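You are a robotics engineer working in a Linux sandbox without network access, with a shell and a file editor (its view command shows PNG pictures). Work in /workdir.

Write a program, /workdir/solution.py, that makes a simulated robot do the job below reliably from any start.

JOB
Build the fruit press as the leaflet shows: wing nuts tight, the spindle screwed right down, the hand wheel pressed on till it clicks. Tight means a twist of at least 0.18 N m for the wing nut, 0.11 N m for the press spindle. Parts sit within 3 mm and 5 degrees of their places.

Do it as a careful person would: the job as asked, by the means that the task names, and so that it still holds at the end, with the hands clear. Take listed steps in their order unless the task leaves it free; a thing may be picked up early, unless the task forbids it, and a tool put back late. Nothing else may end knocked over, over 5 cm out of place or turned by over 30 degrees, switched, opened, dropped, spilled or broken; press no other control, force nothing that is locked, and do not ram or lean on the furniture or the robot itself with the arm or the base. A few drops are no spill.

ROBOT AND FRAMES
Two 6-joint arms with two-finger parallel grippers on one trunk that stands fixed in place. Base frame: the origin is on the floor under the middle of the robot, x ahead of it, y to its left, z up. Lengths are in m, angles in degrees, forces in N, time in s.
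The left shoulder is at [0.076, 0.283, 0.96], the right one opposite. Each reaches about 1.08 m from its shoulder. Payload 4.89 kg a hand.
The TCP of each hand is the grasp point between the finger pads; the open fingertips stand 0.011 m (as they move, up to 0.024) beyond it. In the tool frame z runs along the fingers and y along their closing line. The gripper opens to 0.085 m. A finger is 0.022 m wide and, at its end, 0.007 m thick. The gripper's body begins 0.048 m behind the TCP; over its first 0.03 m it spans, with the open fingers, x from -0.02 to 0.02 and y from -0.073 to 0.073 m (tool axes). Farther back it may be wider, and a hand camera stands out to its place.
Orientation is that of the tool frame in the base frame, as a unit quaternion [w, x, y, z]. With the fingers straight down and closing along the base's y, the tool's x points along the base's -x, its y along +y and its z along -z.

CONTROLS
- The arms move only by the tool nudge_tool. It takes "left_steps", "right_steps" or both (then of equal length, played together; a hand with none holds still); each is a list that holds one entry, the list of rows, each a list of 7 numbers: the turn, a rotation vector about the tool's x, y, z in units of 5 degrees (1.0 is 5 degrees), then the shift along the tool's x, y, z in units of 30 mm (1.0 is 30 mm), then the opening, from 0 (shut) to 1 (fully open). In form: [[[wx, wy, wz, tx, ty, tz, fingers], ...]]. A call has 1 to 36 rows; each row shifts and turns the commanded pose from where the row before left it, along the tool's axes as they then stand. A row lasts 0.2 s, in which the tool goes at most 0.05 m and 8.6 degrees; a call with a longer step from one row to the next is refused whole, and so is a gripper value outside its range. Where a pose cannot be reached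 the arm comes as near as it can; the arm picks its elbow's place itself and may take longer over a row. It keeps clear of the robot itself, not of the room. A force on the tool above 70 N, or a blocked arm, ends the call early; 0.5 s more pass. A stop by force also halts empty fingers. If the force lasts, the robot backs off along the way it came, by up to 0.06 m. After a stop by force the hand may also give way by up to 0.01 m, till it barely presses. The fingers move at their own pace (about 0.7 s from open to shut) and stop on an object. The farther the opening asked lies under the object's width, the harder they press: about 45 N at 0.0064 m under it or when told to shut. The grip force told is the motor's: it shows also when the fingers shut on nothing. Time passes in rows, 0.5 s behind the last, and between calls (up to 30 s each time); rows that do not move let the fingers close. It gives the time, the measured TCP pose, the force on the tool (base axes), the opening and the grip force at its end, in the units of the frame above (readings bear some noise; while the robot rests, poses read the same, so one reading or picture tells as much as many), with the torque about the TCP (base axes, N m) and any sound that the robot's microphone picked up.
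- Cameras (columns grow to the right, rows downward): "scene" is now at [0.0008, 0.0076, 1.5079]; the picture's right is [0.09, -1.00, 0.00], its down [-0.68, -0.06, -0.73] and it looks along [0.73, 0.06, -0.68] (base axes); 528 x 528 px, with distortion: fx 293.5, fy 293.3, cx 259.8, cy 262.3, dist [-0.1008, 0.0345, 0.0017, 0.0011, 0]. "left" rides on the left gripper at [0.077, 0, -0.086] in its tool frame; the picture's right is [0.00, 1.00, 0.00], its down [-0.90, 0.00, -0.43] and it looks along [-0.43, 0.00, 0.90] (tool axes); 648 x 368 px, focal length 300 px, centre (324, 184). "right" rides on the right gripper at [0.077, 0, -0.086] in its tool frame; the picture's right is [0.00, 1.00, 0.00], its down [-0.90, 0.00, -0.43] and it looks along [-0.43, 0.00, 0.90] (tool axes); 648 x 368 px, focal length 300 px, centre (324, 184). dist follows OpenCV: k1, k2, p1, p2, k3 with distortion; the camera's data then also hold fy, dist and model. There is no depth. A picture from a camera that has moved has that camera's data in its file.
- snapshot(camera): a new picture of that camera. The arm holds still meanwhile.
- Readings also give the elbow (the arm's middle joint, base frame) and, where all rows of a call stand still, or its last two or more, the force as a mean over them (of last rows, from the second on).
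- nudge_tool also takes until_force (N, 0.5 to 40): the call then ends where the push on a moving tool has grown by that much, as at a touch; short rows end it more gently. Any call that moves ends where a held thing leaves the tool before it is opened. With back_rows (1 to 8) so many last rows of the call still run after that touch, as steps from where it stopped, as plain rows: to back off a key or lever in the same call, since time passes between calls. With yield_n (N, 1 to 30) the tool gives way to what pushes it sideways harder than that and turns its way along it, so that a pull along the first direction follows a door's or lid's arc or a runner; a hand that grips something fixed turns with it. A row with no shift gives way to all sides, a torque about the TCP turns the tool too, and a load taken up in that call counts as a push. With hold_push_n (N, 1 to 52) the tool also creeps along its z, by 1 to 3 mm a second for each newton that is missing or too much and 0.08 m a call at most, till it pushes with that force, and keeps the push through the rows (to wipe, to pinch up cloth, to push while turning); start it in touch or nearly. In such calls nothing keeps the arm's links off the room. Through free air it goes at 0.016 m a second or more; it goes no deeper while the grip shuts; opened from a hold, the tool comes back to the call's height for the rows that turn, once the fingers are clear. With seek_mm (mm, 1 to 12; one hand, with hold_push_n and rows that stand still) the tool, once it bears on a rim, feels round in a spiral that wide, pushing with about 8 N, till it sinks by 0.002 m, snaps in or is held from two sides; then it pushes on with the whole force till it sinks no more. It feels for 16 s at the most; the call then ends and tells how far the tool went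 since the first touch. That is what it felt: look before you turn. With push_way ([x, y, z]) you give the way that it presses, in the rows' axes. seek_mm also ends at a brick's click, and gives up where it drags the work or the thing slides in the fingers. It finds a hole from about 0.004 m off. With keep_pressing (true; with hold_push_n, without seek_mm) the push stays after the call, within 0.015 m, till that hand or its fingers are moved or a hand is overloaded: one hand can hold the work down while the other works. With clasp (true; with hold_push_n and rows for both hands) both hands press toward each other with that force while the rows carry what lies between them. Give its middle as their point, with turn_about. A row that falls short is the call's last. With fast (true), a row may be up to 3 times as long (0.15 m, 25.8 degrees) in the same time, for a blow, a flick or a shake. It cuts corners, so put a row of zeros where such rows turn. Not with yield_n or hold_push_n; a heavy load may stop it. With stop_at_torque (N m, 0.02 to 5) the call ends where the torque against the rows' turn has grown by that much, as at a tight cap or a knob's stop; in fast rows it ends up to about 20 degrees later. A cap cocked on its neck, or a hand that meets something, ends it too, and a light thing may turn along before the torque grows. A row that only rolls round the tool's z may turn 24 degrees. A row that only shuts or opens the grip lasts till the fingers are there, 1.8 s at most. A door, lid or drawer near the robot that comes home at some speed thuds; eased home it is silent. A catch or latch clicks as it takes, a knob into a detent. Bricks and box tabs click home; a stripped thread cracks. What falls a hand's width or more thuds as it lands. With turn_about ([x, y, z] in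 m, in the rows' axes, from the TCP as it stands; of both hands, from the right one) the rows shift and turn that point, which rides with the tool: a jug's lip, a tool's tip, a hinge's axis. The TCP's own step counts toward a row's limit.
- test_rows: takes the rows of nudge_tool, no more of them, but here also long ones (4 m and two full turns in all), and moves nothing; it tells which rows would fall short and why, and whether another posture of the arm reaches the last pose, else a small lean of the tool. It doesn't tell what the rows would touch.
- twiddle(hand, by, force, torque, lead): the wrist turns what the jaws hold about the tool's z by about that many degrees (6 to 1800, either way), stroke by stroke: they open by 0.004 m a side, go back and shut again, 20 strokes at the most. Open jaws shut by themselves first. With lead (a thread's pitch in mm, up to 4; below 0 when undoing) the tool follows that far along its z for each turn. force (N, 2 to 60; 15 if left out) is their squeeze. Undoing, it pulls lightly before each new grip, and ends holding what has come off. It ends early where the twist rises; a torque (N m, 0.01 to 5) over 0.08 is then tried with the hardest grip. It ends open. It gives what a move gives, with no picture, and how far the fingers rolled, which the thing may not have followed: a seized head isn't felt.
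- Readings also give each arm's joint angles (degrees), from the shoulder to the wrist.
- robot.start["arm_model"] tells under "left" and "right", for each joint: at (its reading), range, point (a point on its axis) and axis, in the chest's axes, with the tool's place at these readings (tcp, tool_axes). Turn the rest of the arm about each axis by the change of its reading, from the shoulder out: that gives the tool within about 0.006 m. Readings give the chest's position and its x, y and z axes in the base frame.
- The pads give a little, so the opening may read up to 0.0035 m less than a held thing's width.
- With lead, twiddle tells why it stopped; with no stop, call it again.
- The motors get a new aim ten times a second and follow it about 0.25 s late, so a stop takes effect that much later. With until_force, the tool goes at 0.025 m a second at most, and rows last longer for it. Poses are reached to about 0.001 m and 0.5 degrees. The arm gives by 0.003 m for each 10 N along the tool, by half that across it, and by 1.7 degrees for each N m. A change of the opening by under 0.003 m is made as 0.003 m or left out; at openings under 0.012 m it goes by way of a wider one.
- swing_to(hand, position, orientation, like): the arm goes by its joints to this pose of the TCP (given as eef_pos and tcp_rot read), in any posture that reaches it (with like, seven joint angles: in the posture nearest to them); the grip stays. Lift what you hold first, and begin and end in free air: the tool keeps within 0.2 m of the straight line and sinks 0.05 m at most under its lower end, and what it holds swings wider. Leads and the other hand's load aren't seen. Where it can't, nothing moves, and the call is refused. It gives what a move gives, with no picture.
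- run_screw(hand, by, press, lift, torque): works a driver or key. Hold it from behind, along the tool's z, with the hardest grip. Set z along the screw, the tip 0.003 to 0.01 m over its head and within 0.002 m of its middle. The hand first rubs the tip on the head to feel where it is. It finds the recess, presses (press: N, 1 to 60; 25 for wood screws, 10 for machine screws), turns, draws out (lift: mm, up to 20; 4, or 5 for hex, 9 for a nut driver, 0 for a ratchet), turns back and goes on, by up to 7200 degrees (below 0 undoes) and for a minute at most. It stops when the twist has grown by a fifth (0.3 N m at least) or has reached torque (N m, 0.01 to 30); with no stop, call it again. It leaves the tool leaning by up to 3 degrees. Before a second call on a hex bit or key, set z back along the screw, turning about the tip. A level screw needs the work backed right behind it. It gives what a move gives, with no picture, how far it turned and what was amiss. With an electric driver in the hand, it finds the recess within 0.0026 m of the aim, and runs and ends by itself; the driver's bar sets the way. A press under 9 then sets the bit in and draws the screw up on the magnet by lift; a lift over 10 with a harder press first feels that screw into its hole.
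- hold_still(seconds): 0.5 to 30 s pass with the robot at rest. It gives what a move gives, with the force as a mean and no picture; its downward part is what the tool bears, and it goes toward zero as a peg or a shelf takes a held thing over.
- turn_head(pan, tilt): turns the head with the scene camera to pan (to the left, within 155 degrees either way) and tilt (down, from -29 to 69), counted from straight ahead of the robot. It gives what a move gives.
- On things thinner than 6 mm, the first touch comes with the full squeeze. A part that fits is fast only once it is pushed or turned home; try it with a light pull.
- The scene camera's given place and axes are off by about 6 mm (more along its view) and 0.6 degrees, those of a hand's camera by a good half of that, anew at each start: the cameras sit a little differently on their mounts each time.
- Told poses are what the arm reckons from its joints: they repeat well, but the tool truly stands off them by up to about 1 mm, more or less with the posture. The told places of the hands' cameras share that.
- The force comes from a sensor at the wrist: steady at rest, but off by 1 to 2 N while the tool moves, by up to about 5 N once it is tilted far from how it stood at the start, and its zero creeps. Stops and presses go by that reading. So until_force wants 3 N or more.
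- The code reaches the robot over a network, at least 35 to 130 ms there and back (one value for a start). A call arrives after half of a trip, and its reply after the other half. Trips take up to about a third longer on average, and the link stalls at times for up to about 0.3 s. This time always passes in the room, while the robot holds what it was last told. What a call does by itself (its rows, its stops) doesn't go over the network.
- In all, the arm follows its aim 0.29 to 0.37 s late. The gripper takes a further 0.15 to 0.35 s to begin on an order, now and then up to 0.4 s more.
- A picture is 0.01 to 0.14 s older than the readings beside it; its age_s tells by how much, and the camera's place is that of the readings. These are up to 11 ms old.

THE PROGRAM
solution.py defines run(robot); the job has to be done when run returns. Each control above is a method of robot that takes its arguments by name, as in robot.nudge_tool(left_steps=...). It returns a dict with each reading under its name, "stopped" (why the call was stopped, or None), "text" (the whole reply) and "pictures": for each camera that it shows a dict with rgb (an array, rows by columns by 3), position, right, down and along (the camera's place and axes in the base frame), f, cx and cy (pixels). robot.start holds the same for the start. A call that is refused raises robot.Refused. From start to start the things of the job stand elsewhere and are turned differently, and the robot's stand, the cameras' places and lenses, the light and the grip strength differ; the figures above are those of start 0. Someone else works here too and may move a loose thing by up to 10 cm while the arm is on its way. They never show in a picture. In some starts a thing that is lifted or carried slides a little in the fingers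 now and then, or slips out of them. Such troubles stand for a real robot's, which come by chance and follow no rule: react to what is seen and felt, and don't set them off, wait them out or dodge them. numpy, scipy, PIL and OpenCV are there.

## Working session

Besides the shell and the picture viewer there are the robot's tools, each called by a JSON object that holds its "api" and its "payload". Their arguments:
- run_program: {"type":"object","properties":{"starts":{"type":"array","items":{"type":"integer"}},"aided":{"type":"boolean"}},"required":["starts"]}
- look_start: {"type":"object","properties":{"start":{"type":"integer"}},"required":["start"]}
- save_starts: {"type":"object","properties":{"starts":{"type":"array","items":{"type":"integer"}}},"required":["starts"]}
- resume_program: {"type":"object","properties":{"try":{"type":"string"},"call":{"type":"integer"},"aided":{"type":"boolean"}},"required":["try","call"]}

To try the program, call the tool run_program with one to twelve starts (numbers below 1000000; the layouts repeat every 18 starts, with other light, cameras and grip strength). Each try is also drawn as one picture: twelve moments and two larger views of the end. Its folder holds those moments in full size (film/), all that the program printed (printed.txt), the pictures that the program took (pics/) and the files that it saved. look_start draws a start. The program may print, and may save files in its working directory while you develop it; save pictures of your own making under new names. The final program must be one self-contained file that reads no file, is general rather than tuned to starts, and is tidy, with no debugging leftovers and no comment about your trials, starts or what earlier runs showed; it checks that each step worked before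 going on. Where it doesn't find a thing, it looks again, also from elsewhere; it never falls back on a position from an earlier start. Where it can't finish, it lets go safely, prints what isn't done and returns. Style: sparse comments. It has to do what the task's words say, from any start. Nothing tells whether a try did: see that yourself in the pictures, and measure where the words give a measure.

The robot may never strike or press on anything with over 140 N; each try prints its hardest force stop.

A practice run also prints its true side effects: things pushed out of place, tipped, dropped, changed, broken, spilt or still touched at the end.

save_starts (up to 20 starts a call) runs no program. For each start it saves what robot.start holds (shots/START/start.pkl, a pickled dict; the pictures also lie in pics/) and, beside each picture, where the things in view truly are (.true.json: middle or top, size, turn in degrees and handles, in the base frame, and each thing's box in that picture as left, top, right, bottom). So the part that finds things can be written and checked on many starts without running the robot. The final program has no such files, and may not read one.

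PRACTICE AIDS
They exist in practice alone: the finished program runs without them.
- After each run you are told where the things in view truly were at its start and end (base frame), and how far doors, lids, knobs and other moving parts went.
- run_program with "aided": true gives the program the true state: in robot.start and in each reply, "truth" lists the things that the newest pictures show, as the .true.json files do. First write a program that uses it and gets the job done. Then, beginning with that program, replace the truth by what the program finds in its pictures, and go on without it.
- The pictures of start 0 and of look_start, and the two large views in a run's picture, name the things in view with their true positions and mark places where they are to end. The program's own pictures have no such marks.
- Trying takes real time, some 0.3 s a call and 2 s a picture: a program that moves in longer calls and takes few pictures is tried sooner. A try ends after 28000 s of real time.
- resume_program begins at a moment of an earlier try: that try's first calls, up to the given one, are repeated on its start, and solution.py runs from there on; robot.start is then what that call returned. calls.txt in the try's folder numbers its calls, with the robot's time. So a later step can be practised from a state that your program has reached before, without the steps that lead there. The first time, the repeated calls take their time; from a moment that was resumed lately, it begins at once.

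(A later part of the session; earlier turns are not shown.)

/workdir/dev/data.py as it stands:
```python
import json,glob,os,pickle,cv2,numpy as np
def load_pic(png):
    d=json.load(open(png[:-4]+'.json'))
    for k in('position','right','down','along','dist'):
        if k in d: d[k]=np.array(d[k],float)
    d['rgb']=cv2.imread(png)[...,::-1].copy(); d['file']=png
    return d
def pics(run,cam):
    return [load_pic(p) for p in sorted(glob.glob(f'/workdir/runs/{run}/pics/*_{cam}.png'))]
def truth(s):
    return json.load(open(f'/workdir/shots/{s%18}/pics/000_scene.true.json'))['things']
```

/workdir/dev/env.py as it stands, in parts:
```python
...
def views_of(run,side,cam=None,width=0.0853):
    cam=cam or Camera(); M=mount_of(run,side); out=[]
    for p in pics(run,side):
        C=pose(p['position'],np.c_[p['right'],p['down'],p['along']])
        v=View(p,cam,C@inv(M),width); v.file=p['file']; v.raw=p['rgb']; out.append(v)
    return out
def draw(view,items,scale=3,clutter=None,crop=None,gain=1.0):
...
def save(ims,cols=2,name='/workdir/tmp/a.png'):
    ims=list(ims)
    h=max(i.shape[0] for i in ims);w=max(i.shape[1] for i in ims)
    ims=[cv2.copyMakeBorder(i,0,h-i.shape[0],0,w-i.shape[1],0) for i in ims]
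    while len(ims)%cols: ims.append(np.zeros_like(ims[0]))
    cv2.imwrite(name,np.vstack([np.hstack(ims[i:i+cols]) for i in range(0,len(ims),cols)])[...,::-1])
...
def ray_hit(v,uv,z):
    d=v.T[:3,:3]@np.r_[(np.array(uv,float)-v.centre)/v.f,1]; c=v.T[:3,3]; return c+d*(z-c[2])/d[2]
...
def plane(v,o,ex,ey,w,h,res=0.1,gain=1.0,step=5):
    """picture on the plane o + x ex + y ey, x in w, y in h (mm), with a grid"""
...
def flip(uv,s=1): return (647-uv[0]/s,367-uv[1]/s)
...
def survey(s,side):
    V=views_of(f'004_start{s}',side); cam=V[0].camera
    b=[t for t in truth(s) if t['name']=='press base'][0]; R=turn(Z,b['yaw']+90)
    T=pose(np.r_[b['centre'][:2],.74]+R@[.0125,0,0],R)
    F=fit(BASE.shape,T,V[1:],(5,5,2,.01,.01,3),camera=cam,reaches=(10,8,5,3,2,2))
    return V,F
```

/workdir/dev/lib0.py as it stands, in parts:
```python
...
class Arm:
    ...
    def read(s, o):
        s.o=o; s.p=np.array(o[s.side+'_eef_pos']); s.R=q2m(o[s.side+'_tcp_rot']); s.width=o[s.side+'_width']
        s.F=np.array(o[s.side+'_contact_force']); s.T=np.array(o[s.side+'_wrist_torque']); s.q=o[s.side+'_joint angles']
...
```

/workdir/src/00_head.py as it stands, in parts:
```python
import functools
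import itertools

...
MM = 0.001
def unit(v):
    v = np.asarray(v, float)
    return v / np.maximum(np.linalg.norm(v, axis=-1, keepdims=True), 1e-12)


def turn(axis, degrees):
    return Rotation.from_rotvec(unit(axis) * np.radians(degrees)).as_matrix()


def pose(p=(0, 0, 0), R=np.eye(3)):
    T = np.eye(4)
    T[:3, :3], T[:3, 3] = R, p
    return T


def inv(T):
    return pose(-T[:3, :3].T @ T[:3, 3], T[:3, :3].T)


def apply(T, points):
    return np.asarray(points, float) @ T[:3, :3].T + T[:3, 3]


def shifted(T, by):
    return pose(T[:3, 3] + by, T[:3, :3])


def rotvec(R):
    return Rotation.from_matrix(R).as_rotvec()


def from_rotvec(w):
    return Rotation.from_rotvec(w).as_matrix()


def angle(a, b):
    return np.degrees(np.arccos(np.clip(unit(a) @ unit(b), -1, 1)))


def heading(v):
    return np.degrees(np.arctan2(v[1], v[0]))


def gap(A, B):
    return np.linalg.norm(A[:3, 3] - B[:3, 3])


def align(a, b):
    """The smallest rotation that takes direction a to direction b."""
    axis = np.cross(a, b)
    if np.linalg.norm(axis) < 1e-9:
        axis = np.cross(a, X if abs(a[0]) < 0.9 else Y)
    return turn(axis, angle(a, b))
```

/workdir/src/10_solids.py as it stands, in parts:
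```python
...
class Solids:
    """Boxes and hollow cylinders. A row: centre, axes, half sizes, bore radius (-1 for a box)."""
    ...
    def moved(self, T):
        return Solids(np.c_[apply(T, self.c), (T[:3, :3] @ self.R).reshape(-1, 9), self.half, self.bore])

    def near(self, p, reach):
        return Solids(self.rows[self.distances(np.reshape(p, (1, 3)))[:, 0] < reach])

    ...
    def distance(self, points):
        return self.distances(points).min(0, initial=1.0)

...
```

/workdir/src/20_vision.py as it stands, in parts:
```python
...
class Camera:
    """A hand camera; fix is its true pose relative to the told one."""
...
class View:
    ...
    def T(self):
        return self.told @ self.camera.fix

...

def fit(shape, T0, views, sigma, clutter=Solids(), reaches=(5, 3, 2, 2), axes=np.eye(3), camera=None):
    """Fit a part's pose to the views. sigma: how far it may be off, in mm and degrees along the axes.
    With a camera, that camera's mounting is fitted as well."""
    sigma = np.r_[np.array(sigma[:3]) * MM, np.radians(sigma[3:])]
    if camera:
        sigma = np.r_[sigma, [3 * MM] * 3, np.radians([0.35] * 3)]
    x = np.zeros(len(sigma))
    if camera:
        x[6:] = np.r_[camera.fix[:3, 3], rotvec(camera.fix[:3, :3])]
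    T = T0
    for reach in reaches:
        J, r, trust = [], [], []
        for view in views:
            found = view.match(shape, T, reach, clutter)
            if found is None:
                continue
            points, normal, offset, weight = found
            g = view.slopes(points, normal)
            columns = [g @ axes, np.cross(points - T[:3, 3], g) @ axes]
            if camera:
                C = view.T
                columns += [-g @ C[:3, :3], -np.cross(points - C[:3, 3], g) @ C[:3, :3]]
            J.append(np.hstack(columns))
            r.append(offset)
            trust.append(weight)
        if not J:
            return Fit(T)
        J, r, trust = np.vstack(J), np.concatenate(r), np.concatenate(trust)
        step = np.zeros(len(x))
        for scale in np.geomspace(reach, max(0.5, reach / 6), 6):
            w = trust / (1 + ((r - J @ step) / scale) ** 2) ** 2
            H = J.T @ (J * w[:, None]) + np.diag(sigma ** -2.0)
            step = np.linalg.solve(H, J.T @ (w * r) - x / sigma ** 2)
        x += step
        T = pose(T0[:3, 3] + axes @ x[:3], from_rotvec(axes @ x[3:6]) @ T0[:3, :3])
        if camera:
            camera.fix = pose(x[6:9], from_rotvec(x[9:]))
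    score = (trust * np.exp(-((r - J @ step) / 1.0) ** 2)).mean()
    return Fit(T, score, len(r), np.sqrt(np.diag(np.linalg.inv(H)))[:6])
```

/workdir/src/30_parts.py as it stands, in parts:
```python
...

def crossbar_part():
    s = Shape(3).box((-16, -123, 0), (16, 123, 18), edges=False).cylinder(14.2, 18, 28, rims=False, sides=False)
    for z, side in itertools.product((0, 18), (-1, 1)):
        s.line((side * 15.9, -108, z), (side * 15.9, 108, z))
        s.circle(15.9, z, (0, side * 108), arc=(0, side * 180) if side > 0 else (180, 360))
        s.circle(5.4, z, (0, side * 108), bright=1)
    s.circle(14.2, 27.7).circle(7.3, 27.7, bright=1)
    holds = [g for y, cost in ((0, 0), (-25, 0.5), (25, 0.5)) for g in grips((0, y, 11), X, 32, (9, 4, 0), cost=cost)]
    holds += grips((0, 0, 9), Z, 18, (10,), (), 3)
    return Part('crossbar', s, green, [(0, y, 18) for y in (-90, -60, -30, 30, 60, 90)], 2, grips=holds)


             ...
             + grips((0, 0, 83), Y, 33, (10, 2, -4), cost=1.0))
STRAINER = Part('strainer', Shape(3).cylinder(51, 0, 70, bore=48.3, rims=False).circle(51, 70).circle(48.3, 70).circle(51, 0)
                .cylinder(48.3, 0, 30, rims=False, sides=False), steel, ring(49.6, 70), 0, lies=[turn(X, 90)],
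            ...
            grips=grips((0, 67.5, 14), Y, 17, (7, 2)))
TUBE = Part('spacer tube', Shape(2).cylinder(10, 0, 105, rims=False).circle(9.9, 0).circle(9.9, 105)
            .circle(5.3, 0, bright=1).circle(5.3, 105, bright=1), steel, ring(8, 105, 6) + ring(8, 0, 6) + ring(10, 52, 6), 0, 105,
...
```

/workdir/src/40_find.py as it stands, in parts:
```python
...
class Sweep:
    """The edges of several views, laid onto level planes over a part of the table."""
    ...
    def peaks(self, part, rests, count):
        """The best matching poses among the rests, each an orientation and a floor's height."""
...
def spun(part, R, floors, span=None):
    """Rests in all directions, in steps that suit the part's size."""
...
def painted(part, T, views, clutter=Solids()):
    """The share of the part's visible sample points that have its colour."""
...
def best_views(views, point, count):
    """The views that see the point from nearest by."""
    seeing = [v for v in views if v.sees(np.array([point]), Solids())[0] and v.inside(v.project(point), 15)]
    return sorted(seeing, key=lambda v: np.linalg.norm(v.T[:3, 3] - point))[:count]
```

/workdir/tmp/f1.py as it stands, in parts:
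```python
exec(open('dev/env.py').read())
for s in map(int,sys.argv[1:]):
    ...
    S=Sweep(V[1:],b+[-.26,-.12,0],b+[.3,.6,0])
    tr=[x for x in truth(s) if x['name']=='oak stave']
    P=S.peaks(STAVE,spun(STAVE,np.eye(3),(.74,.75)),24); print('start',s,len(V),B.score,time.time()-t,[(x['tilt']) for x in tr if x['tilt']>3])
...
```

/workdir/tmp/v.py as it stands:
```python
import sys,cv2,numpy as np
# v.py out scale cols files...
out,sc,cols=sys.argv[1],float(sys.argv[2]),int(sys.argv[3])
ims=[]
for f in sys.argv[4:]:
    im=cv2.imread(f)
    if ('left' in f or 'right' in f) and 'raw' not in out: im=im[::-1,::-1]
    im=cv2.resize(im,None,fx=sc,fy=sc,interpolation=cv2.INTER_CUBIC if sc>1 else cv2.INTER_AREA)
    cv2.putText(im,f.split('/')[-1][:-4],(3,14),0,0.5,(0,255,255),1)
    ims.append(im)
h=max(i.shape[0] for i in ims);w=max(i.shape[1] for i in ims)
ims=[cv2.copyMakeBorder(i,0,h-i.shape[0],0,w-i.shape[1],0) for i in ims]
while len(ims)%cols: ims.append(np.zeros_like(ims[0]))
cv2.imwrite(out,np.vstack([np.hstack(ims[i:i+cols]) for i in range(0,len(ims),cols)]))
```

```bash
cd /workdir && cat >> src/40_find.py <<'EOF'


class Thing:
    def __init__(self, part, T, score=1.0):
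        self.part, self.T, self.score = part, T, score
        self.built = False

    @property
    def solids(self):
        return self.part.shape.solids.moved(self.T)

    @property
    def middle(self):
        return apply(self.T, self.part.middle)

    @property
    def top(self):
        return np.r_[self.middle[:2], apply(self.T, self.part.skin)[:, 2].max()]


def solids_of(things):
    return sum((thing.solids for thing in things), Solids())


def settle(part, T, views, clutter, slack=3, reaches=(3, 2, 2)):
    """Fit a resting part, and rate it by its edges and its colour."""
    views = best_views(views, Thing(part, T).top, 7)
    level = abs(T[2, 2]) > 0.999
    lean = 1.5 if level else 4
    found = fit(part.shape, T, views, (slack, slack, 1.5 if level else 3, lean, lean, 6), clutter, reaches, part.middle)
    enough = min(1, found.count / (0.6 * len(part.shape.edges)))
    return Thing(part, found.T, found.score * enough * min(1, 0.3 + painted(part, found.T, views, clutter)))


def overlaps(thing, others):
    skin = apply(thing.T, thing.part.skin)
    solids = solids_of(others).near(thing.middle, thing.part.radius)
    return solids.distance(np.vstack([skin, (skin + thing.middle) / 2])).min() < -2.8 * MM


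def find(part, sweep, rests, known, count, least):
    """Up to so many more things of a kind, the best first."""
    clutter = solids_of(known)
    guesses = [Thing(part, T) for _, T in sweep.peaks(part, rests, 12 + 4 * count)]
    guesses = [settle(part, g.T, sweep.views, clutter) for g in guesses]
    found = []
    for thing in sorted(guesses, key=lambda thing: -thing.score):
        if thing.score > least and len(found) < count and not overlaps(thing, known + found):
            found.append(thing)
    return found
EOF
python3 - <<'EOF'
s=open('/workdir/src/20_vision.py').read()
s=s.replace("reaches=(5, 3, 2, 2), axes=np.eye(3), camera=None):","reaches=(5, 3, 2, 2), pivot=(0, 0, 0), axes=np.eye(3), camera=None):")
s=s.replace("    T = T0\n    for reach","    T, about = T0, apply(T0, pivot)\n    for reach")
s=s.replace("np.cross(points - T[:3, 3], g) @ axes]","np.cross(points - apply(T, pivot), g) @ axes]")
s=s.replace("T = pose(T0[:3, 3] + axes @ x[:3], from_rotvec(axes @ x[3:6]) @ T0[:3, :3])","T = pose(about + axes @ x[:3], from_rotvec(axes @ x[3:6])) @ shifted(T0, -about)")
open('/workdir/src/20_vision.py','w').write(s)
EOF
cat > tmp/f2.py <<'EOF'
exec(open('dev/env.py').read())
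I=np.eye(3); FL=(.74,.75)
names={'stave':'oak stave','hoop':'top hoop','spacer tube':'spacer tube','strainer':'pulp strainer','plate':'pressing plate','crossbar':'crossbar'}
def rep(part,found,s):
    tr=[x for x in truth(s) if x['name']==names.get(part.name)]
    return part.name+' '+' '.join(f"{t.score:.2f}"+(f"/{min(np.linalg.norm(t.middle-x['centre']) for x in tr)*1000:.0f}" if tr else '') for t in found)
for s in map(int,sys.argv[1:]):
    t=time.time(); V,B=survey(s,'left'); b=B.T[:3,3]; known=[Thing(BASE,B.T)]; out=[]
    S=Sweep(V[1:],b+[-.26,-.12,0],b+[.3,.6,0])
    def go(part,rests,n,extra=1):
        f=find(part,S,rests,known,n+extra,0.1); known.extend(f[:n]); out.append(rep(part,f,s))
    go(RACK,spun(RACK,I,(.74,),(-20,20)),1); go(HOOP,spun(HOOP,I,FL),1); go(TUBE,spun(TUBE,I,FL),2)
    n=sum(x['tilt']<3 for x in truth(s) if x['name']=='oak stave')
    go(STAVE,spun(STAVE,I,FL),n,2); t1=time.time()-t
    go(STAVE,[r for R in STAVE.lies for r in spun(STAVE,R,(.74,.75,.77))],10-n,2)
    print(s,' | '.join(out),[x['tilt'] for x in truth(s) if x['name']=='oak stave' and x['tilt']>3],f'{t1:.0f} {time.time()-t:.0f}s')
    ims=[draw(V[i],[(k.part.shape,k.T) for k in known],1) for i in(9,)]
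    t=time.time(); V,B=survey(s,'right'); known=[Thing(BASE,B.T)]; out=[]
    S=Sweep(V[1:],b+[-.26,-.62,0],b+[.3,.05,0])
    go(CROSSBAR,spun(CROSSBAR,I,(.74,.75,.762)),1); go(STRAINER,spun(STRAINER,I,FL),1); go(PLATE,spun(PLATE,I,FL),1); go(WHEEL,spun(WHEEL,I,FL),1)
    go(SPINDLE,spun(SPINDLE,I,(.75,)),1); go(TRAY,spun(TRAY,I,(.74,),(-20,20)),1); go(NUT,spun(NUT,I,FL),2,2)
    print('   ',' | '.join(out),f'{time.time()-t:.0f}s')
    ims+=[draw(V[i],[(k.part.shape,k.T) for k in known],1) for i in(8,)]
    save(ims,2,f'tmp/s{s}.png')
EOF
(python3 tmp/f2.py 0 1 2 3 4 5 > tmp/o1.txt 2>&1 &  python3 tmp/f2.py 7 10 11 14 16 17 > tmp/o2.txt 2>&1; wait); cat tmp/o1.txt tmp/o2.txt
```

```text
0 rack 0.70 0.60 | hoop 0.77/2 0.14/16 | spacer tube 0.62/70 0.61/0 0.25/243 | stave 0.66/1 0.65/1 0.61/1 0.61/1 0.60/1 0.58/1 0.53/1 0.52/1 0.49/1 0.36/11 0.30/10 | stave 0.66/1 [90] 7 9s
    crossbar 0.76/1 | strainer 0.60/1 0.21/377 | plate 0.55/2 0.24/275 | hand wheel 0.65 0.13 | spindle 0.48 0.24 | tray  | wing nut 0.64 0.60 0.16 0.16 9s
1 rack 0.69 0.58 | hoop 0.73/1 0.14/17 | spacer tube 0.67/2 0.65/71 0.30/217 | stave 0.61/1 0.60/1 0.58/1 0.56/2 0.53/2 0.53/2 0.53/1 0.52/2 0.33/9 0.28/10 | stave 0.66/2 0.13/320 [90, 90] 6 8s
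    crossbar 0.67/2 0.10/32 | strainer 0.56/1 0.23/346 | plate 0.32/5 0.25/372 | hand wheel 0.57 0.16 | spindle 0.44 0.35 | tray 0.28 | wing nut 0.50 0.46 0.16 0.15 8s
2 rack 0.58 0.47 | hoop 0.72/3 0.11/15 | spacer tube 0.58/71 0.57/2 0.29/230 | stave 0.60/3 0.59/2 0.56/3 0.54/2 0.53/2 0.52/2 0.51/3 0.49/1 0.48/2 0.31/10 0.29/10 | stave 0.59/2 [90] 5 8s
    crossbar 0.83/2 0.15/32 | strainer 0.67/2 0.24/334 | plate 0.42/5 0.19/347 | hand wheel 0.63 0.14 | spindle 0.55 0.27 | tray 0.30 | wing nut 0.64 0.61 0.23 0.17 8s
3 rack 0.67 0.52 | hoop 0.70/2 0.14/16 | spacer tube 0.56/71 0.54/2 0.23/253 | stave 0.63/2 0.61/1 0.61/1 0.57/1 0.52/1 0.52/1 0.49/1 0.44/1 0.43/1 0.32/10 0.29/9 | stave 0.63/2 0.30/271 [90] 5 8s
    crossbar 0.70/1 | strainer 0.61/1 0.23/398 | plate 0.51/1 0.22/362 | hand wheel 0.62 0.15 | spindle 0.48 0.28 | tray 0.30 | wing nut 0.54 0.52 0.16 8s
4 rack 0.69 0.55 | hoop 0.70/1 | spacer tube 0.64/1 0.62/1 0.27/158 | stave 0.62/1 0.62/0 0.61/0 0.59/0 0.59/1 0.56/102 0.55/0 0.52/1 0.41/136 | stave 0.68/0 0.32/55 0.31/11 [90] 5 8s
    crossbar 0.68/1 | strainer 0.57/1 0.22/352 | plate 0.51/2 0.26/363 | hand wheel 0.61 0.14 | spindle 0.44 0.30 | tray 0.34 0.29 | wing nut 0.56 0.51 0.18 0.17 8s
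5 rack 0.68 0.54 | hoop 0.73/2 0.13/17 | spacer tube 0.68/2 0.64/70 0.27/230 | stave 0.66/1 0.63/1 0.63/1 0.63/1 0.58/1 0.58/1 0.58/1 0.57/2 0.53/1 0.24/43 0.20/33 | stave 0.69/2 0.42/73 0.28/204 [90] 6 9s
    crossbar 0.69/2 0.12/34 | strainer 0.52/3 0.18/387 | plate 0.39/7 0.23/371 | hand wheel 0.62 0.12 | spindle 0.47 0.22 | tray 0.31 | wing nut 0.54 0.50 0.19 0.18 8s
7 rack 0.69 0.58 | hoop 0.75/1 0.15/18 | spacer tube 0.69/1 0.69/70 0.22/236 | stave 0.63/2 0.61/2 0.60/1 0.60/2 0.60/1 0.56/2 0.56/2 0.56/1 0.54/1 0.31/10 0.30/34 | stave 0.69/1 0.34/67 [90] 7 10s
    crossbar 0.76/1 0.14/32 | strainer 0.66/1 0.19/309 | plate 0.61/1 0.24/342 | hand wheel 0.60 0.13 | spindle 0.54 0.25 | tray 0.37 0.30 | wing nut 0.63 0.47 0.33 0.30 8s
10 rack 0.65 0.58 | hoop 0.70/2 0.14/16 | spacer tube 0.65/73 0.65/3 0.28/180 | stave 0.68/3 0.62/2 0.59/3 0.59/2 0.56/2 0.54/2 0.51/3 0.50/2 0.49/2 0.34/120 0.29/7 | stave  [81] 6 8s
    crossbar 0.79/1 0.15/31 | strainer 0.68/1 0.24/403 | plate 0.57/1 0.27/388 | hand wheel 0.65 0.13 | spindle 0.51 0.32 | tray 0.35 0.29 | wing nut 0.64 0.63 0.26 0.18 8s
11 rack 0.61 0.46 | hoop 0.68/2 0.15/17 | spacer tube 0.58/2 0.54/71 0.28/223 | stave 0.63/2 0.59/2 0.57/2 0.57/1 0.55/2 0.53/2 0.53/2 0.52/1 0.51/2 0.49/2 0.33/12 0.32/9 | stave 0.48/70 0.33/84 [] 6 8s
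    crossbar 0.71/1 | strainer 0.68/1 0.24/352 | plate 0.54/1 0.17/306 | hand wheel 0.66 0.14 | spindle 0.48 0.28 | tray 0.38 0.29 | wing nut 0.58 0.17 0.14 8s
14 rack 0.70 0.55 | hoop 0.75/1 | spacer tube 0.67/1 0.64/71 0.27/214 | stave 0.61/1 0.58/1 0.57/1 0.55/1 0.52/1 0.52/1 0.50/1 0.49/1 0.34/9 0.33/10 | stave 0.27/70 [87, 70] 6 9s
    crossbar 0.78/1 0.13/32 | strainer 0.66/1 0.20/366 | plate 0.45/3 0.28/398 | hand wheel 0.64 0.15 | spindle 0.48 0.34 | tray 0.30 | wing nut 0.65 0.56 0.19 0.12 8s
16 rack 0.66 0.49 | hoop 0.75/1 0.16/17 | spacer tube 0.63/1 0.61/69 0.31/356 | stave 0.66/2 0.63/1 0.62/1 0.61/1 0.60/1 0.55/2 0.51/1 0.50/1 0.48/2 0.38/9 0.36/8 | stave 0.62/2 0.44/81 0.39/77 [90] 6 9s
    crossbar 0.69/1 | strainer 0.59/0 0.25/415 | plate 0.57/0 0.26/301 | hand wheel 0.62 0.13 | spindle 0.45 0.30 | tray 0.26 | wing nut 0.57 0.32 0.27 0.18 8s
17 rack 0.53 0.45 | hoop 0.66/2 0.14/18 | spacer tube 0.52/70 0.51/1 0.20/236 | stave 0.52/1 0.52/2 0.50/1 0.48/1 0.48/1 0.47/1 0.44/1 0.43/1 0.42/1 0.28/10 0.24/9 | stave 0.51/2 [90] 6 9s
    crossbar 0.71/1 0.10/32 | strainer 0.54/1 0.25/407 | plate 0.50/1 0.27/390 | hand wheel 0.56 0.15 | spindle 0.48 0.27 | tray  | wing nut 0.56 0.50 0.21 0.18 8s
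```

```bash
cd /workdir && python3 tmp/v.py tmp/a.png 1 2 tmp/s{1,5,10,11,14,16}.png
```

```text
(no output)
```

View /workdir/tmp/a.png

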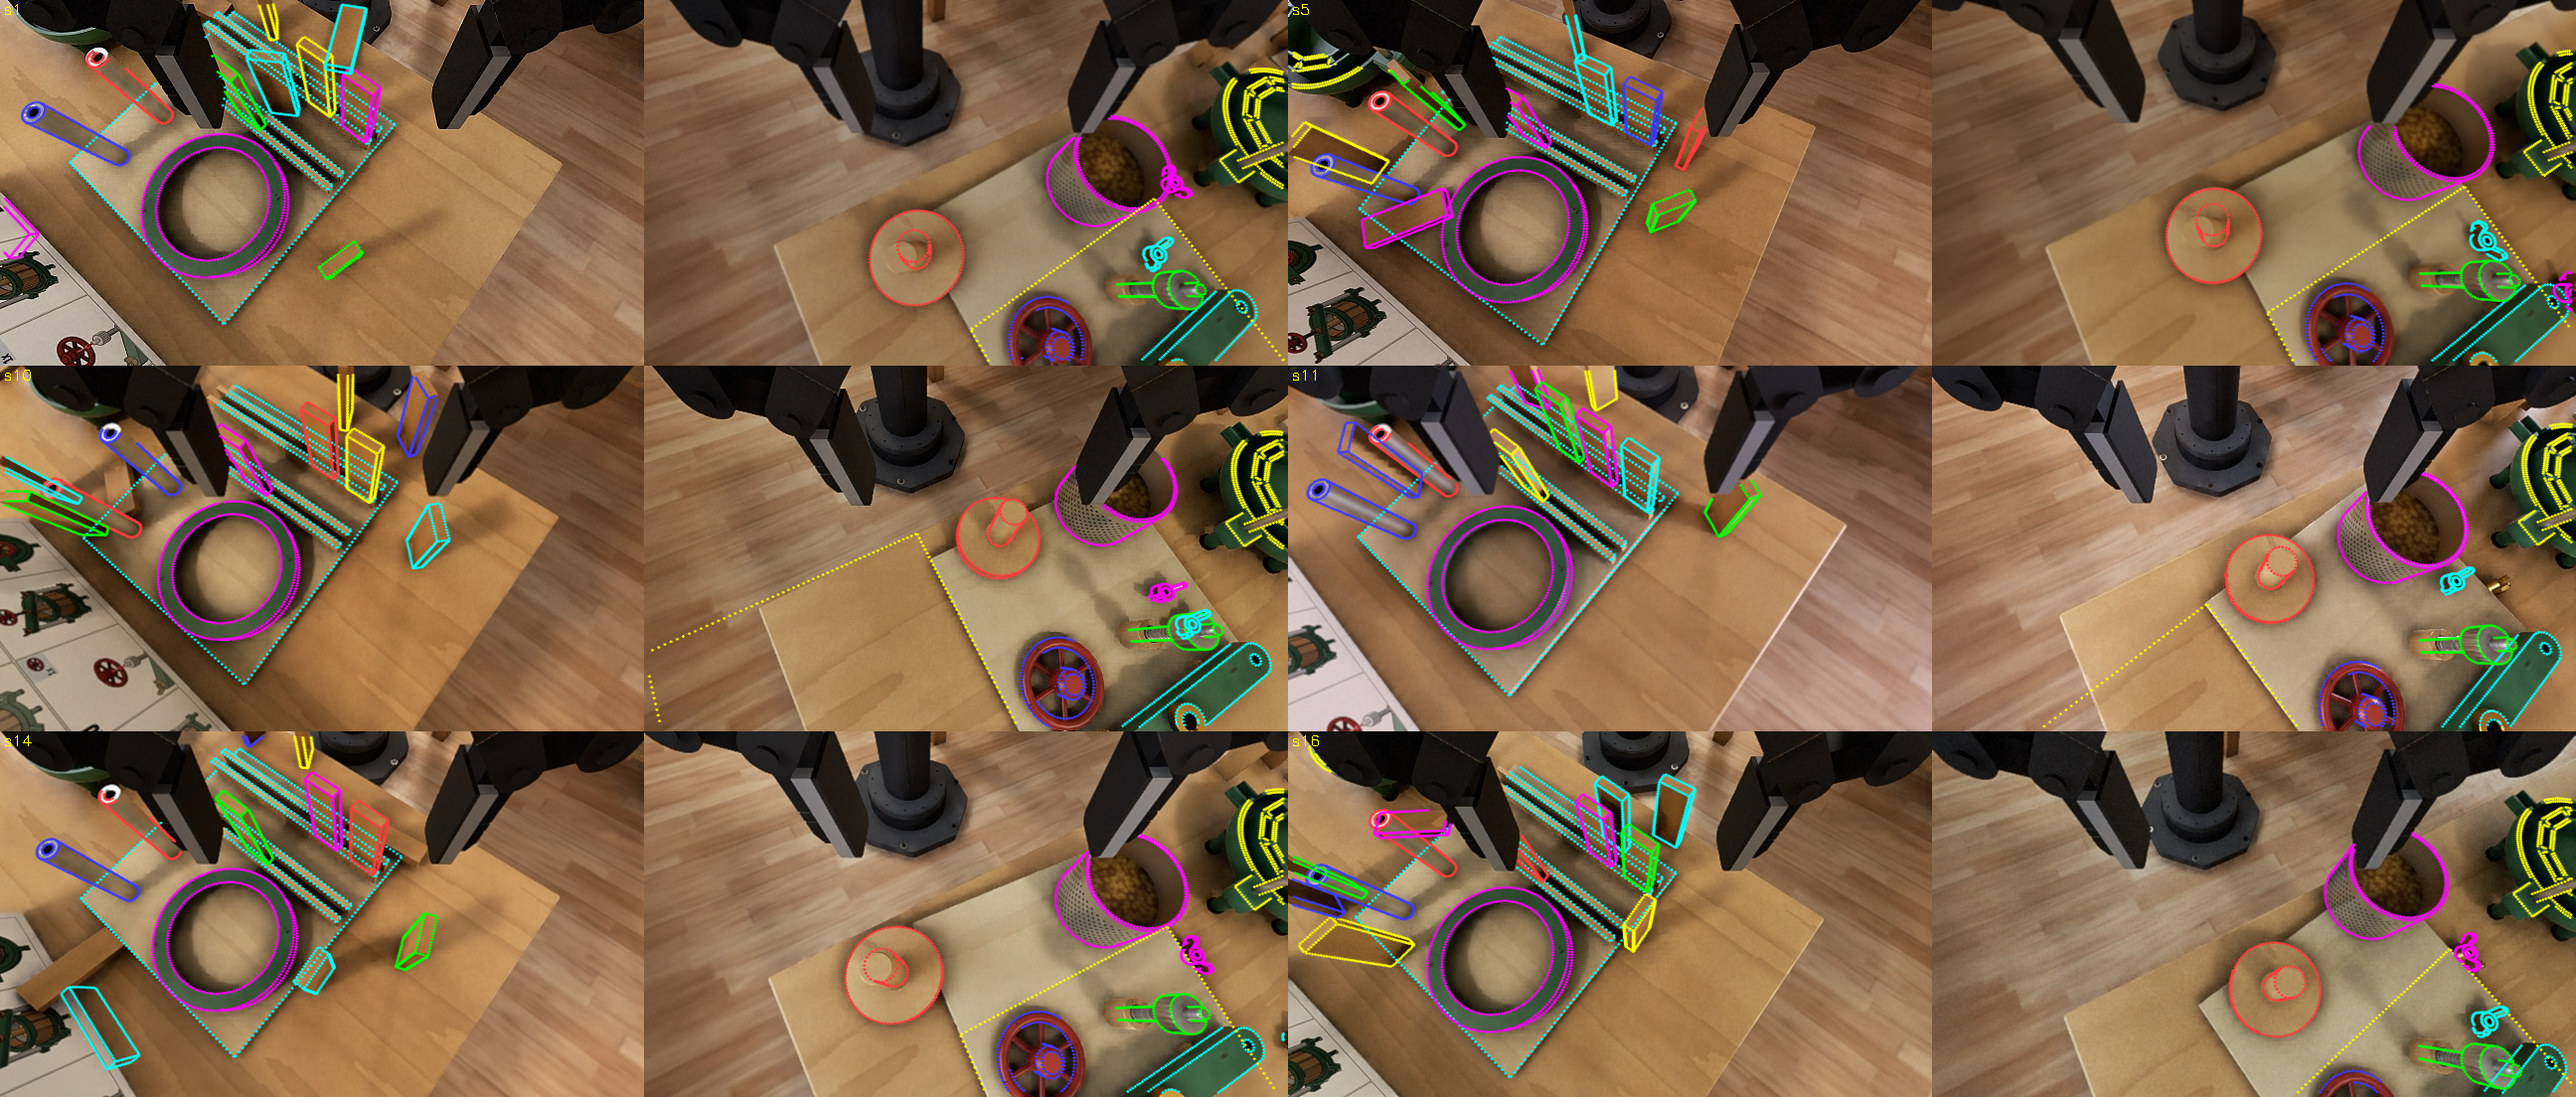

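```bash
cd /workdir && cat > tmp/m8.py <<'EOF'
exec(open('dev/env.py').read())
V,B=survey(0,'left'); V2=views_of('002_start0','left',V[0].camera)
a,b,c,d=np.array([[1.0965,.5712,.743],[1.0625,.153,.743],[1.2419,.5579,1.0055],[1.2105,.1374,1.0055]])
ex=unit(b-a+d-c); ey=unit(c-a+d-b); print(angle(ey,Z),heading(ex))
ims=[plane(V2[3],(a+b)/2,ex,ey,(-225,225),(-15,315),0.5,1,10)]
for s in(11,16):
    V,B=survey(s,'right'); k=B.T[:3,3]
    p=ray_hit(V[8],flip((2499-1932,586-365) if s==11 else (2470-1932,955-731)),.752)
    ims.append(np.vstack([np.hstack([draw(v,[],5,crop=(p,22),gain=1.3) for v in (best_views(V,p,9)*2)[i:i+3]]) for i in(0,3,6)]))
save(ims,3)
EOF
python3 tmp/m8.py
```

```text
29.316898372674576 -94.45877749092712
```

View /workdir/tmp/a.png

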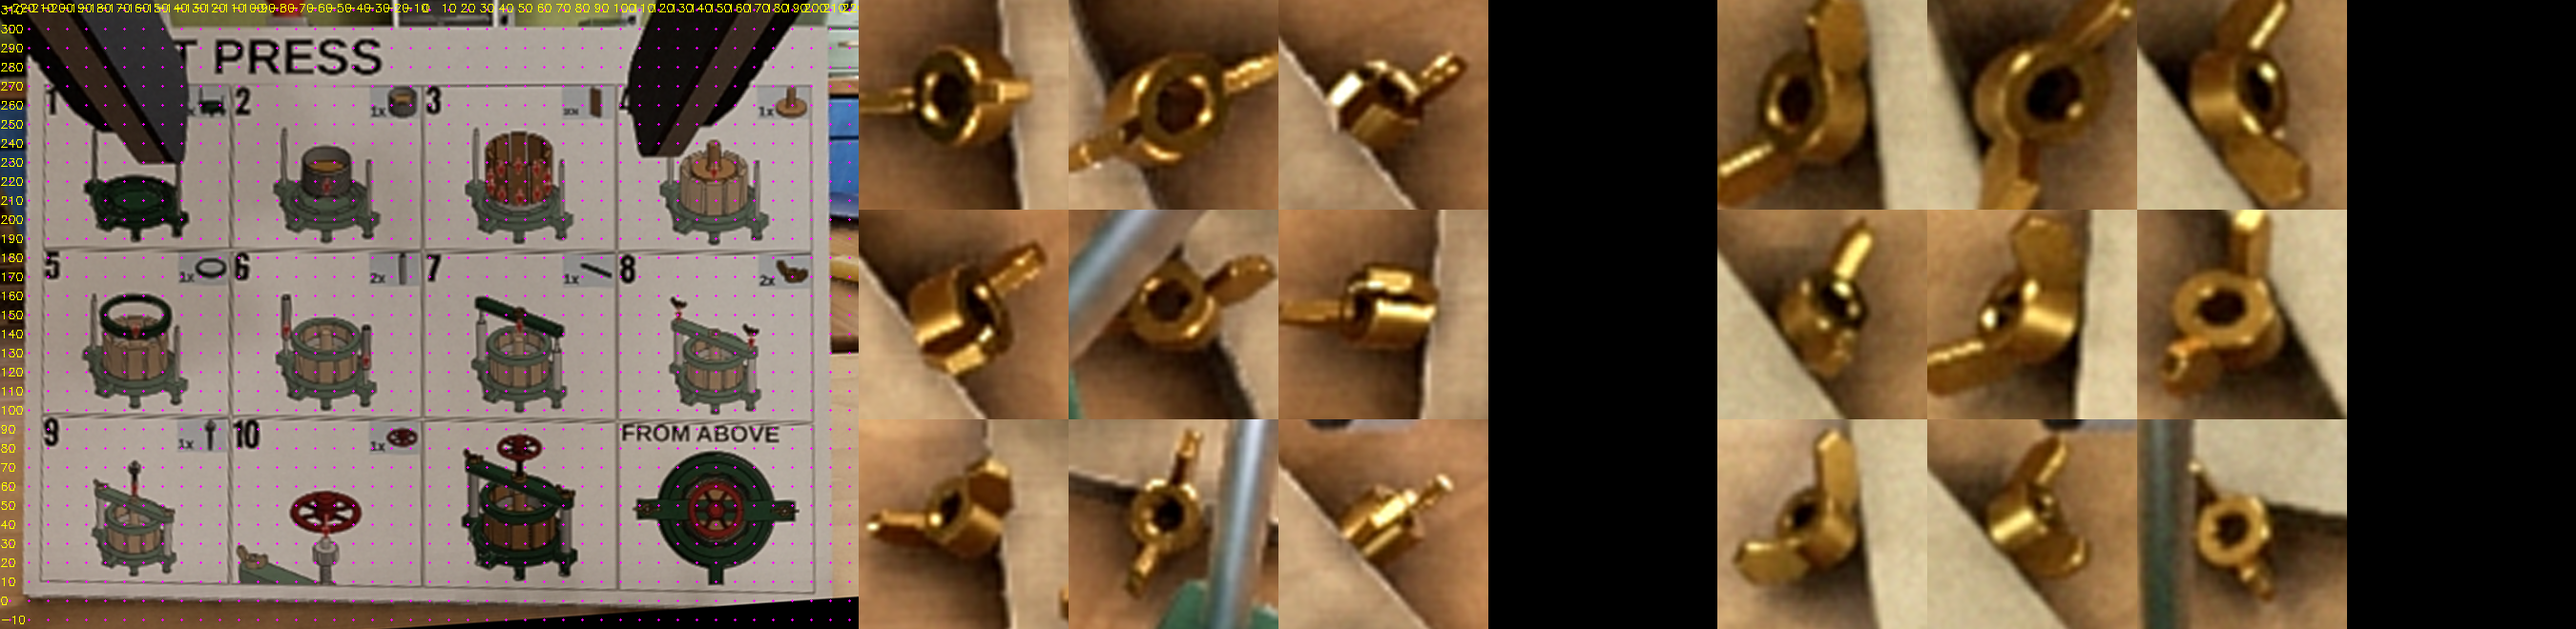

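```bash
cd /workdir && python3 - <<'EOF'
import pickle
d=pickle.load(open('shots/0/start.pkl','rb'))
print([ (j.get('name'),j['range']) for j in d['arm_model']['left']['joints']] if 'joints' in d['arm_model']['left'] else d['arm_model']['left'])
print(d.keys())
EOF
cat > src/50_arm.py <<'EOF'


# ---------------------------------------------------------------- an arm

FULL = 0.085
SHOULDER = np.array([0.06, 0.42, 0.96])
UPPER, FORE, SIDESTEP, WRIST, HAND = 0.425, 0.392, 0.134, 0.1, 0.242
MAX_ROLL = 172
STRETCH = 3 * MM


class Mishap(Exception):
    pass


class Dropped(Mishap):
    pass


class Arm:
    def __init__(self, robot, side):
        self.robot, self.side = robot, side
        self.mirror = np.array([1, 1 if side == 'left' else -1, 1])
        self.camera = Camera()
        self.read(robot.start)
        self.opening = FULL
        self.held = self.hold = None
        picture = robot.start['pictures'][side]
        self.mount = inv(self.T) @ View(picture, self.camera, self.T, self.width).told

    def read(self, reply):
        w, *xyz = reply[self.side + '_tcp_rot']
        self.T = pose(reply[self.side + '_eef_pos'], Rotation.from_quat([*xyz, w]).as_matrix())
        self.width = reply[self.side + '_width']
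        self.force = np.array(reply[self.side + '_contact_force'])
        self.torque = np.array(reply[self.side + '_wrist_torque'])
        self.reply = reply
        return reply

    def posture(self, T):
        """The reach to spare, the last joint's angle, and points along the wrist and the forearm."""
        p, x, y, z = (T[:3, k] * self.mirror for k in (3, 0, 1, 2))
        centre = p - HAND * z - SHOULDER
        a = math.atan2(centre[1], centre[0]) + math.asin(min(1, SIDESTEP / math.hypot(*centre[:2])))
        out, side = np.array([math.cos(a), math.sin(a), 0]), np.array([-math.sin(a), math.cos(a), 0])
        w = np.array([-z[2] * side[1], z[2] * side[0], z[0] * side[1] - z[1] * side[0]])
        sine = math.hypot(*w)
        w /= max(sine, 1e-9)
        joint = centre - WRIST * w
        r, h = joint @ out, joint[2]
        far = math.hypot(r, h)
        spare = min(UPPER + FORE - far, far - 0.3, sine - 0.4)
        rise = math.atan2(h, r) + math.acos(min(1, max(-1, (far ** 2 + UPPER ** 2 - FORE ** 2) / (2 * far * UPPER))))
        elbow, end = UPPER * (out * math.cos(rise) + Z * math.sin(rise)), joint + SIDESTEP * side
        spine = [centre - 0.05 * w, joint, joint - 0.02 * w, joint + 0.07 * side, end, end + 0.02 * side,
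                 0.8 * end + 0.2 * elbow, 0.6 * end + 0.4 * elbow]
        roll = math.degrees(math.atan2(-(y @ w) * self.mirror[1], -(x @ w)))
        return spare, roll, (np.array(spine) + SHOULDER) * self.mirror

    def outward(self, p):
        return unit((p - SHOULDER * self.mirror) * [1, 1, 0])

    def rolled(self, p, z, roll):
        """The pose at p that points along z with the last joint at this angle."""
        T = pose(p, align(-Z, z) @ np.diag([-1.0, 1, -1]))
        return T @ pose(R=turn(Z, (roll - self.posture(T)[1]) * self.mirror[1]))

    def reaches(self, T):
        spare, roll, _ = self.posture(T)
        return spare >= STRETCH and abs(roll) <= MAX_ROLL

    def within_reach(self, T, lean):
        """The pose, leant outward by up to so many degrees and then drawn back, till the arm reaches it."""
        out = self.outward(T[:3, 3])
        for _ in range(12):
            lack = STRETCH - self.posture(T)[0]
            if lack <= 0:
                break
            by = min(lean, np.degrees((lack + 0.3 * MM) / HAND))
            lean -= by
            T = pose(T[:3, 3] - out * (0 if by else lack + 0.3 * MM), turn(np.cross(out, Z), by) @ T[:3, :3])
        return T

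    def between(self, A, B, step, twist=8.0):
        """Poses from A to B by a way round that the last joint can go."""
        a, b = self.posture(A)[1], self.posture(B)[1]
        tip = rotvec(align(A[:3, 2], B[:3, 2]))
        n = math.ceil(max(gap(A, B) / step, (abs(b - a) + np.degrees(np.linalg.norm(tip))) / twist, 1e-3))
        return [self.rolled(A[:3, 3] + t * (B[:3, 3] - A[:3, 3]), from_rotvec(t * tip) @ A[:3, 2], a + t * (b - a))
                for t in np.arange(1, n) / n] + [B]

    def rows(self, poses):
        rows = []
        for A, B in zip([self.T] + poses, poses):
            step = inv(A) @ B
            rows.append([*np.degrees(rotvec(step[:3, :3])) / 5, *step[:3, 3] / 0.03, self.opening / FULL])
        return np.array(rows).tolist()

    def play(self, poses, **options):
        """Run through the poses; tells why the arm stopped, if it did."""
        for k in range(0, len(poses), 36):
            part = poses[k:k + 36]
            if k:
                part = self.between(self.T, part[0], 0.04)[:-1] + part
                if len(part) > 36:
                    return self.play(part + poses[k + 36:], **options)
            reply = self.read(self.robot.nudge_tool(**{self.side + '_steps': [self.rows(part)]}, **options))
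            if reply['stopped']:
                return reply['stopped']
        return None

    def look(self):
        picture = self.robot.snapshot(camera=self.side)['pictures'][self.side]
        axes = Rotation.from_matrix(np.c_[picture['right'], picture['down'], picture['along']]).as_matrix()
        self.T = pose(picture['position'], axes) @ inv(self.mount)
        return View(picture, self.camera, self.T, self.width)
EOF
sed -i 's/^import itertools/import itertools\nimport math/' src/00_head.py
cat > dev/build.py <<'EOF'
import sys,glob
# build.py [experiment file]: concatenates src/*.py (+ experiment) into solution.py; lines ending in '#dbg' are kept only in experiments
src=''.join(open(f).read() for f in sorted(glob.glob('/workdir/src/*.py')))
if len(sys.argv)>1:
    src+='\n'+open('/workdir/dev/debug.py').read()+''.join('\n'+open(f).read() for f in sys.argv[1:])
else:
    src=''.join(l for l in src.splitlines(True) if not l.rstrip().endswith('#dbg'))
compile(src,'solution.py','exec')
open('/workdir/solution.py','w').write(src); print(len(src.splitlines()),'lines')
EOF
cat > dev/debug.py <<'EOF'
import time as _time, pickle as _pickle, traceback as _tb
np.set_printoptions(precision=4, suppress=True, linewidth=170)
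_now=[0]
def log(*a):
    with open('log.txt','a') as f: print(f'{_now[0]:.0f}',*a,file=f)
def show(T): return f'[{T[0,3]*1000:.1f} {T[1,3]*1000:.1f} {T[2,3]*1000:.1f}] y{heading(T[:3,0]):.1f} t{min(angle(T[:3,2],Z),angle(T[:3,2],-Z)):.1f}'
def diff(A,B): return f'{((B[:3,3]-A[:3,3])*1000).round(2)} {np.degrees(rotvec(B[:3,:3]@A[:3,:3].T)).round(2)}'
_read=Arm.read
def _r(self,reply):
    _now[0]=reply['time']; return _read(self,reply)
Arm.read=_r
EOF
cat > tmp/e1.py <<'EOF'
def run(robot):
    A=Arm(robot,'left')
    def still(T,n=3):
        for i in range(n):
            A.read(robot.hold_still(seconds=0.5)); log('  still',diff(T,A.T))
    for p,roll,extra in[((.7,.2,1.0),0,0),((.8,.3,.98),120,0),((.6,.1,1.0),-100,2),((.84,.06,1.0),0,2),((.86,.055,.98),60,2)]:
        T=A.rolled(np.array(p),-Z,roll)
        r=A.play(A.between(A.T,T,0.04)+[T]*extra); log('move',p,r,A.posture(T)[:2],diff(T,A.T),A.reply['left_joint angles']); still(T,2)
        A.play([A.T]); log('  zero row',diff(T,A.T))
        A.play([T]); log('  fix',diff(T,A.T))
        A.play([T]); log('  fix',diff(T,A.T))
        A.play([T,T,T]); log('  fix3',diff(T,A.T))
        T2=shifted(T,[-.0005,0,0]); A.play([T2]); log('  0.5mm',diff(T2,A.T))
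        T2=shifted(T2,[0,0,-.02]); A.play(A.between(A.T,T2,.002),until_force=5); log('  down',diff(T2,A.T),A.force)
    B=Arm(robot,'right'); T=B.rolled(np.array([.7,-.3,1.0]),-Z,70); B.play(B.between(B.T,T,.04)); log(B.reply['right_joint angles'],B.posture(B.T),B.reply['right_elbow'])
    log(A.reply['text'])
EOF
python3 dev/build.py tmp/e1.py
```

```text
{'at': [-6.57, 5.57, 0.0, 93.84, 99.42, 89.98, -6.56], 'range': [[-170.0, 170.0], [-95.0, 112.0], [0.0, 0.0], [2.0, 164.0], [-66.0, 273.0], [-170.0, 170.0], [-175.0, 175.0]], 'point': [[0.06, 0.42, 0.0], [0.0758, 0.2829, 0.0], [0.0758, 0.2829, 0.0], [0.1018, 0.4178, 0.423], [0.486, 0.462, 0.3589], [0.5005, 0.3358, 0.3589], [0.5999, 0.3473, 0.2589]], 'axis': [[0.0, 0.0, -1.0], [-0.1144, 0.9934, 0.0], [0.0, 0.0, 0.0], [-0.1144, 0.9934, 0.0], [0.1144, -0.9934, 0.0], [0.9934, 0.1144, 0.0002], [-0.0002, 0.0003, 1.0]], 'slides': [False, False, False, False, False, False, False], 'tcp': [0.5999, 0.3472, 0.1169], 'tool_axes': [[-1.0, -0.0002, -0.0002], [-0.0002, 1.0, -0.0003], [0.0002, -0.0003, -1.0]]}
dict_keys(['stopped', 'text', 'time', 'left_eef_pos', 'left_tcp_rot', 'left_contact_force', 'left_wrist_torque', 'left_width', 'left_gripper_force', 'left_joint angles', 'left_elbow', 'right_eef_pos', 'right_tcp_rot', 'right_contact_force', 'right_wrist_torque', 'right_width', 'right_gripper_force', 'right_joint angles', 'right_elbow', 'chest position', 'chest axes', 'head pan, tilt', 'pictures', 'arm_model'])
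858 lines
```

{"api": "run_program", "payload": {"starts": [0]}}

```text
start 0: the program crashed; ended at 0 s after 1 calls; force stops 0; side effects: none; picture: runs/005_start0/film.png
truly, at the start (base frame, m): press base middle [0.836, 0.062, 0.834], turned -91.0 degrees; oak stave middle [0.781, 0.48, 0.797], turned -97.0 degrees; oak stave middle [0.774, 0.427, 0.797], turned -97.0 degrees; oak stave middle [0.791, 0.556, 0.787], turned -167.0 degrees; oak stave middle [0.729, 0.17, 0.756], turned -110.0 degrees; oak stave middle [0.706, 0.251, 0.787], turned -67.0 degrees; oak stave middle [0.67, 0.515, 0.787], turned 159.0 degrees; oak stave middle [0.729, 0.562, 0.787], turned 48.0 degrees; oak stave middle [0.832, 0.366, 0.797], turned -97.0 degrees; oak stave middle [0.677, 0.308, 0.787], turned 12.0 degrees; oak stave middle [0.833, 0.231, 0.797], turned -121.0 degrees; pulp strainer middle [0.73, -0.165, 0.785], turned 54.0 degrees; top hoop middle [0.935, 0.398, 0.76], turned -97.0 degrees; pressing plate middle [0.747, -0.31, 0.787], turned -175.0 degrees; crossbar middle [0.932, -0.219, 0.776], turned -88.0 degrees; spacer tube middle [0.884, 0.269, 0.802], turned -97.0 degrees
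truly, at the end (base frame, m): press base middle [0.836, 0.062, 0.834], turned -91.0 degrees; oak stave middle [0.781, 0.48, 0.797], turned -97.0 degrees; oak stave middle [0.774, 0.427, 0.797], turned -97.0 degrees; oak stave middle [0.791, 0.556, 0.787], turned -167.0 degrees; oak stave middle [0.729, 0.17, 0.756], turned -110.0 degrees; oak stave middle [0.706, 0.251, 0.787], turned -67.0 degrees; oak stave middle [0.67, 0.515, 0.787], turned 159.0 degrees; oak stave middle [0.729, 0.562, 0.787], turned 48.0 degrees; oak stave middle [0.832, 0.366, 0.797], turned -97.0 degrees; oak stave middle [0.677, 0.308, 0.787], turned 12.0 degrees; oak stave middle [0.833, 0.231, 0.797], turned -121.0 degrees; pulp strainer middle [0.73, -0.165, 0.785], turned 54.0 degrees; top hoop middle [0.935, 0.398, 0.76], turned -97.0 degrees; pressing plate middle [0.747, -0.31, 0.787], turned -175.0 degrees; crossbar middle [0.932, -0.219, 0.776], turned -88.0 degrees; spacer tube middle [0.884, 0.269, 0.802], turned -97.0 degrees
Traceback (most recent call last):
  File "solution.py", line 850, in run
    r=A.play(A.between(A.T,T,0.04)+[T]*extra); log('move',p,r,A.posture(T)[:2],diff(T,A.T),A.reply['left_joint angles']); still(T,2)
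  File "solution.py", line 820, in play
    reply = self.read(self.robot.nudge_tool(**{self.side + '_steps': [self.rows(part)]}, **options))
                      ~~~~~~~~~~~~~~~~~~~~~^^^^^^^^^^^^^^^^^^^^^^^^^^^^^^^^^^^^^^^^^^^^^^^^^^^^^^^^
Refused: row 5 steps farther than a row can; nothing moved
```

```bash
cd /workdir && cat >> dev/env.py <<'EOF'
class FakeRobot:
    Refused=Exception
    def __init__(self,s=0): self.start=pickle.load(open(f'/workdir/shots/{s}/start.pkl','rb'))
EOF
cat > tmp/t.py <<'EOF'
exec(open('dev/env.py').read())
for side in('left','right'):
    A=Arm(FakeRobot(),side); print(A.posture(A.T)[:2],A.reply[side+'_joint angles'],A.posture(A.T)[2][4])
    for r in(0,40,-100): print(r,A.posture(A.rolled(A.T[:3,3],unit([.3,.2,-1]),r))[1])
print(A.mount)
EOF
python3 tmp/t.py
```

```text
(0.25845252555962417, -6.548841869849337) [-6.6, 5.6, 0.0, 93.8, 99.4, 90.0, -6.6] [0.4853 0.4688 1.3188]
0 -6.891390135044719
40 -46.89139013504472
-100 93.10860986495527
(0.221621950822128, 11.519181363730617) [11.5, 8.9, 0.0, 86.5, 95.4, 90.0, 11.5] [ 0.5067 -0.329   1.343 ]
0 18.29797664774502
40 -21.702023352254983
-100 118.29797664774503
[[ 0.0001 -0.9025 -0.4306  0.0767]
 [ 1.      0.0004 -0.0007  0.0005]
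 [ 0.0008 -0.4306  0.9025 -0.0864]
 [ 0.      0.      0.      1.    ]]
```

```bash
cd /workdir && sed -i 's/turn(Z, (roll - self.posture(T)\[1\]) \* self.mirror\[1\])/turn(Z, (self.posture(T)[1] - roll) * self.mirror[1])/' src/50_arm.py && python3 tmp/t.py | head -8 && python3 dev/build.py tmp/e1.py
```

```text
(0.25845252555962417, -6.548841869849337) [-6.6, 5.6, 0.0, 93.8, 99.4, 90.0, -6.6] [0.4853 0.4688 1.3188]
0 6.555269479909723e-15
40 40.0
-100 -100.0
(0.221621950822128, 11.519181363730617) [11.5, 8.9, 0.0, 86.5, 95.4, 90.0, 11.5] [ 0.5067 -0.329   1.343 ]
0 2.034622722470251e-17
40 40.0
-100 -100.00000000000001
858 lines
```

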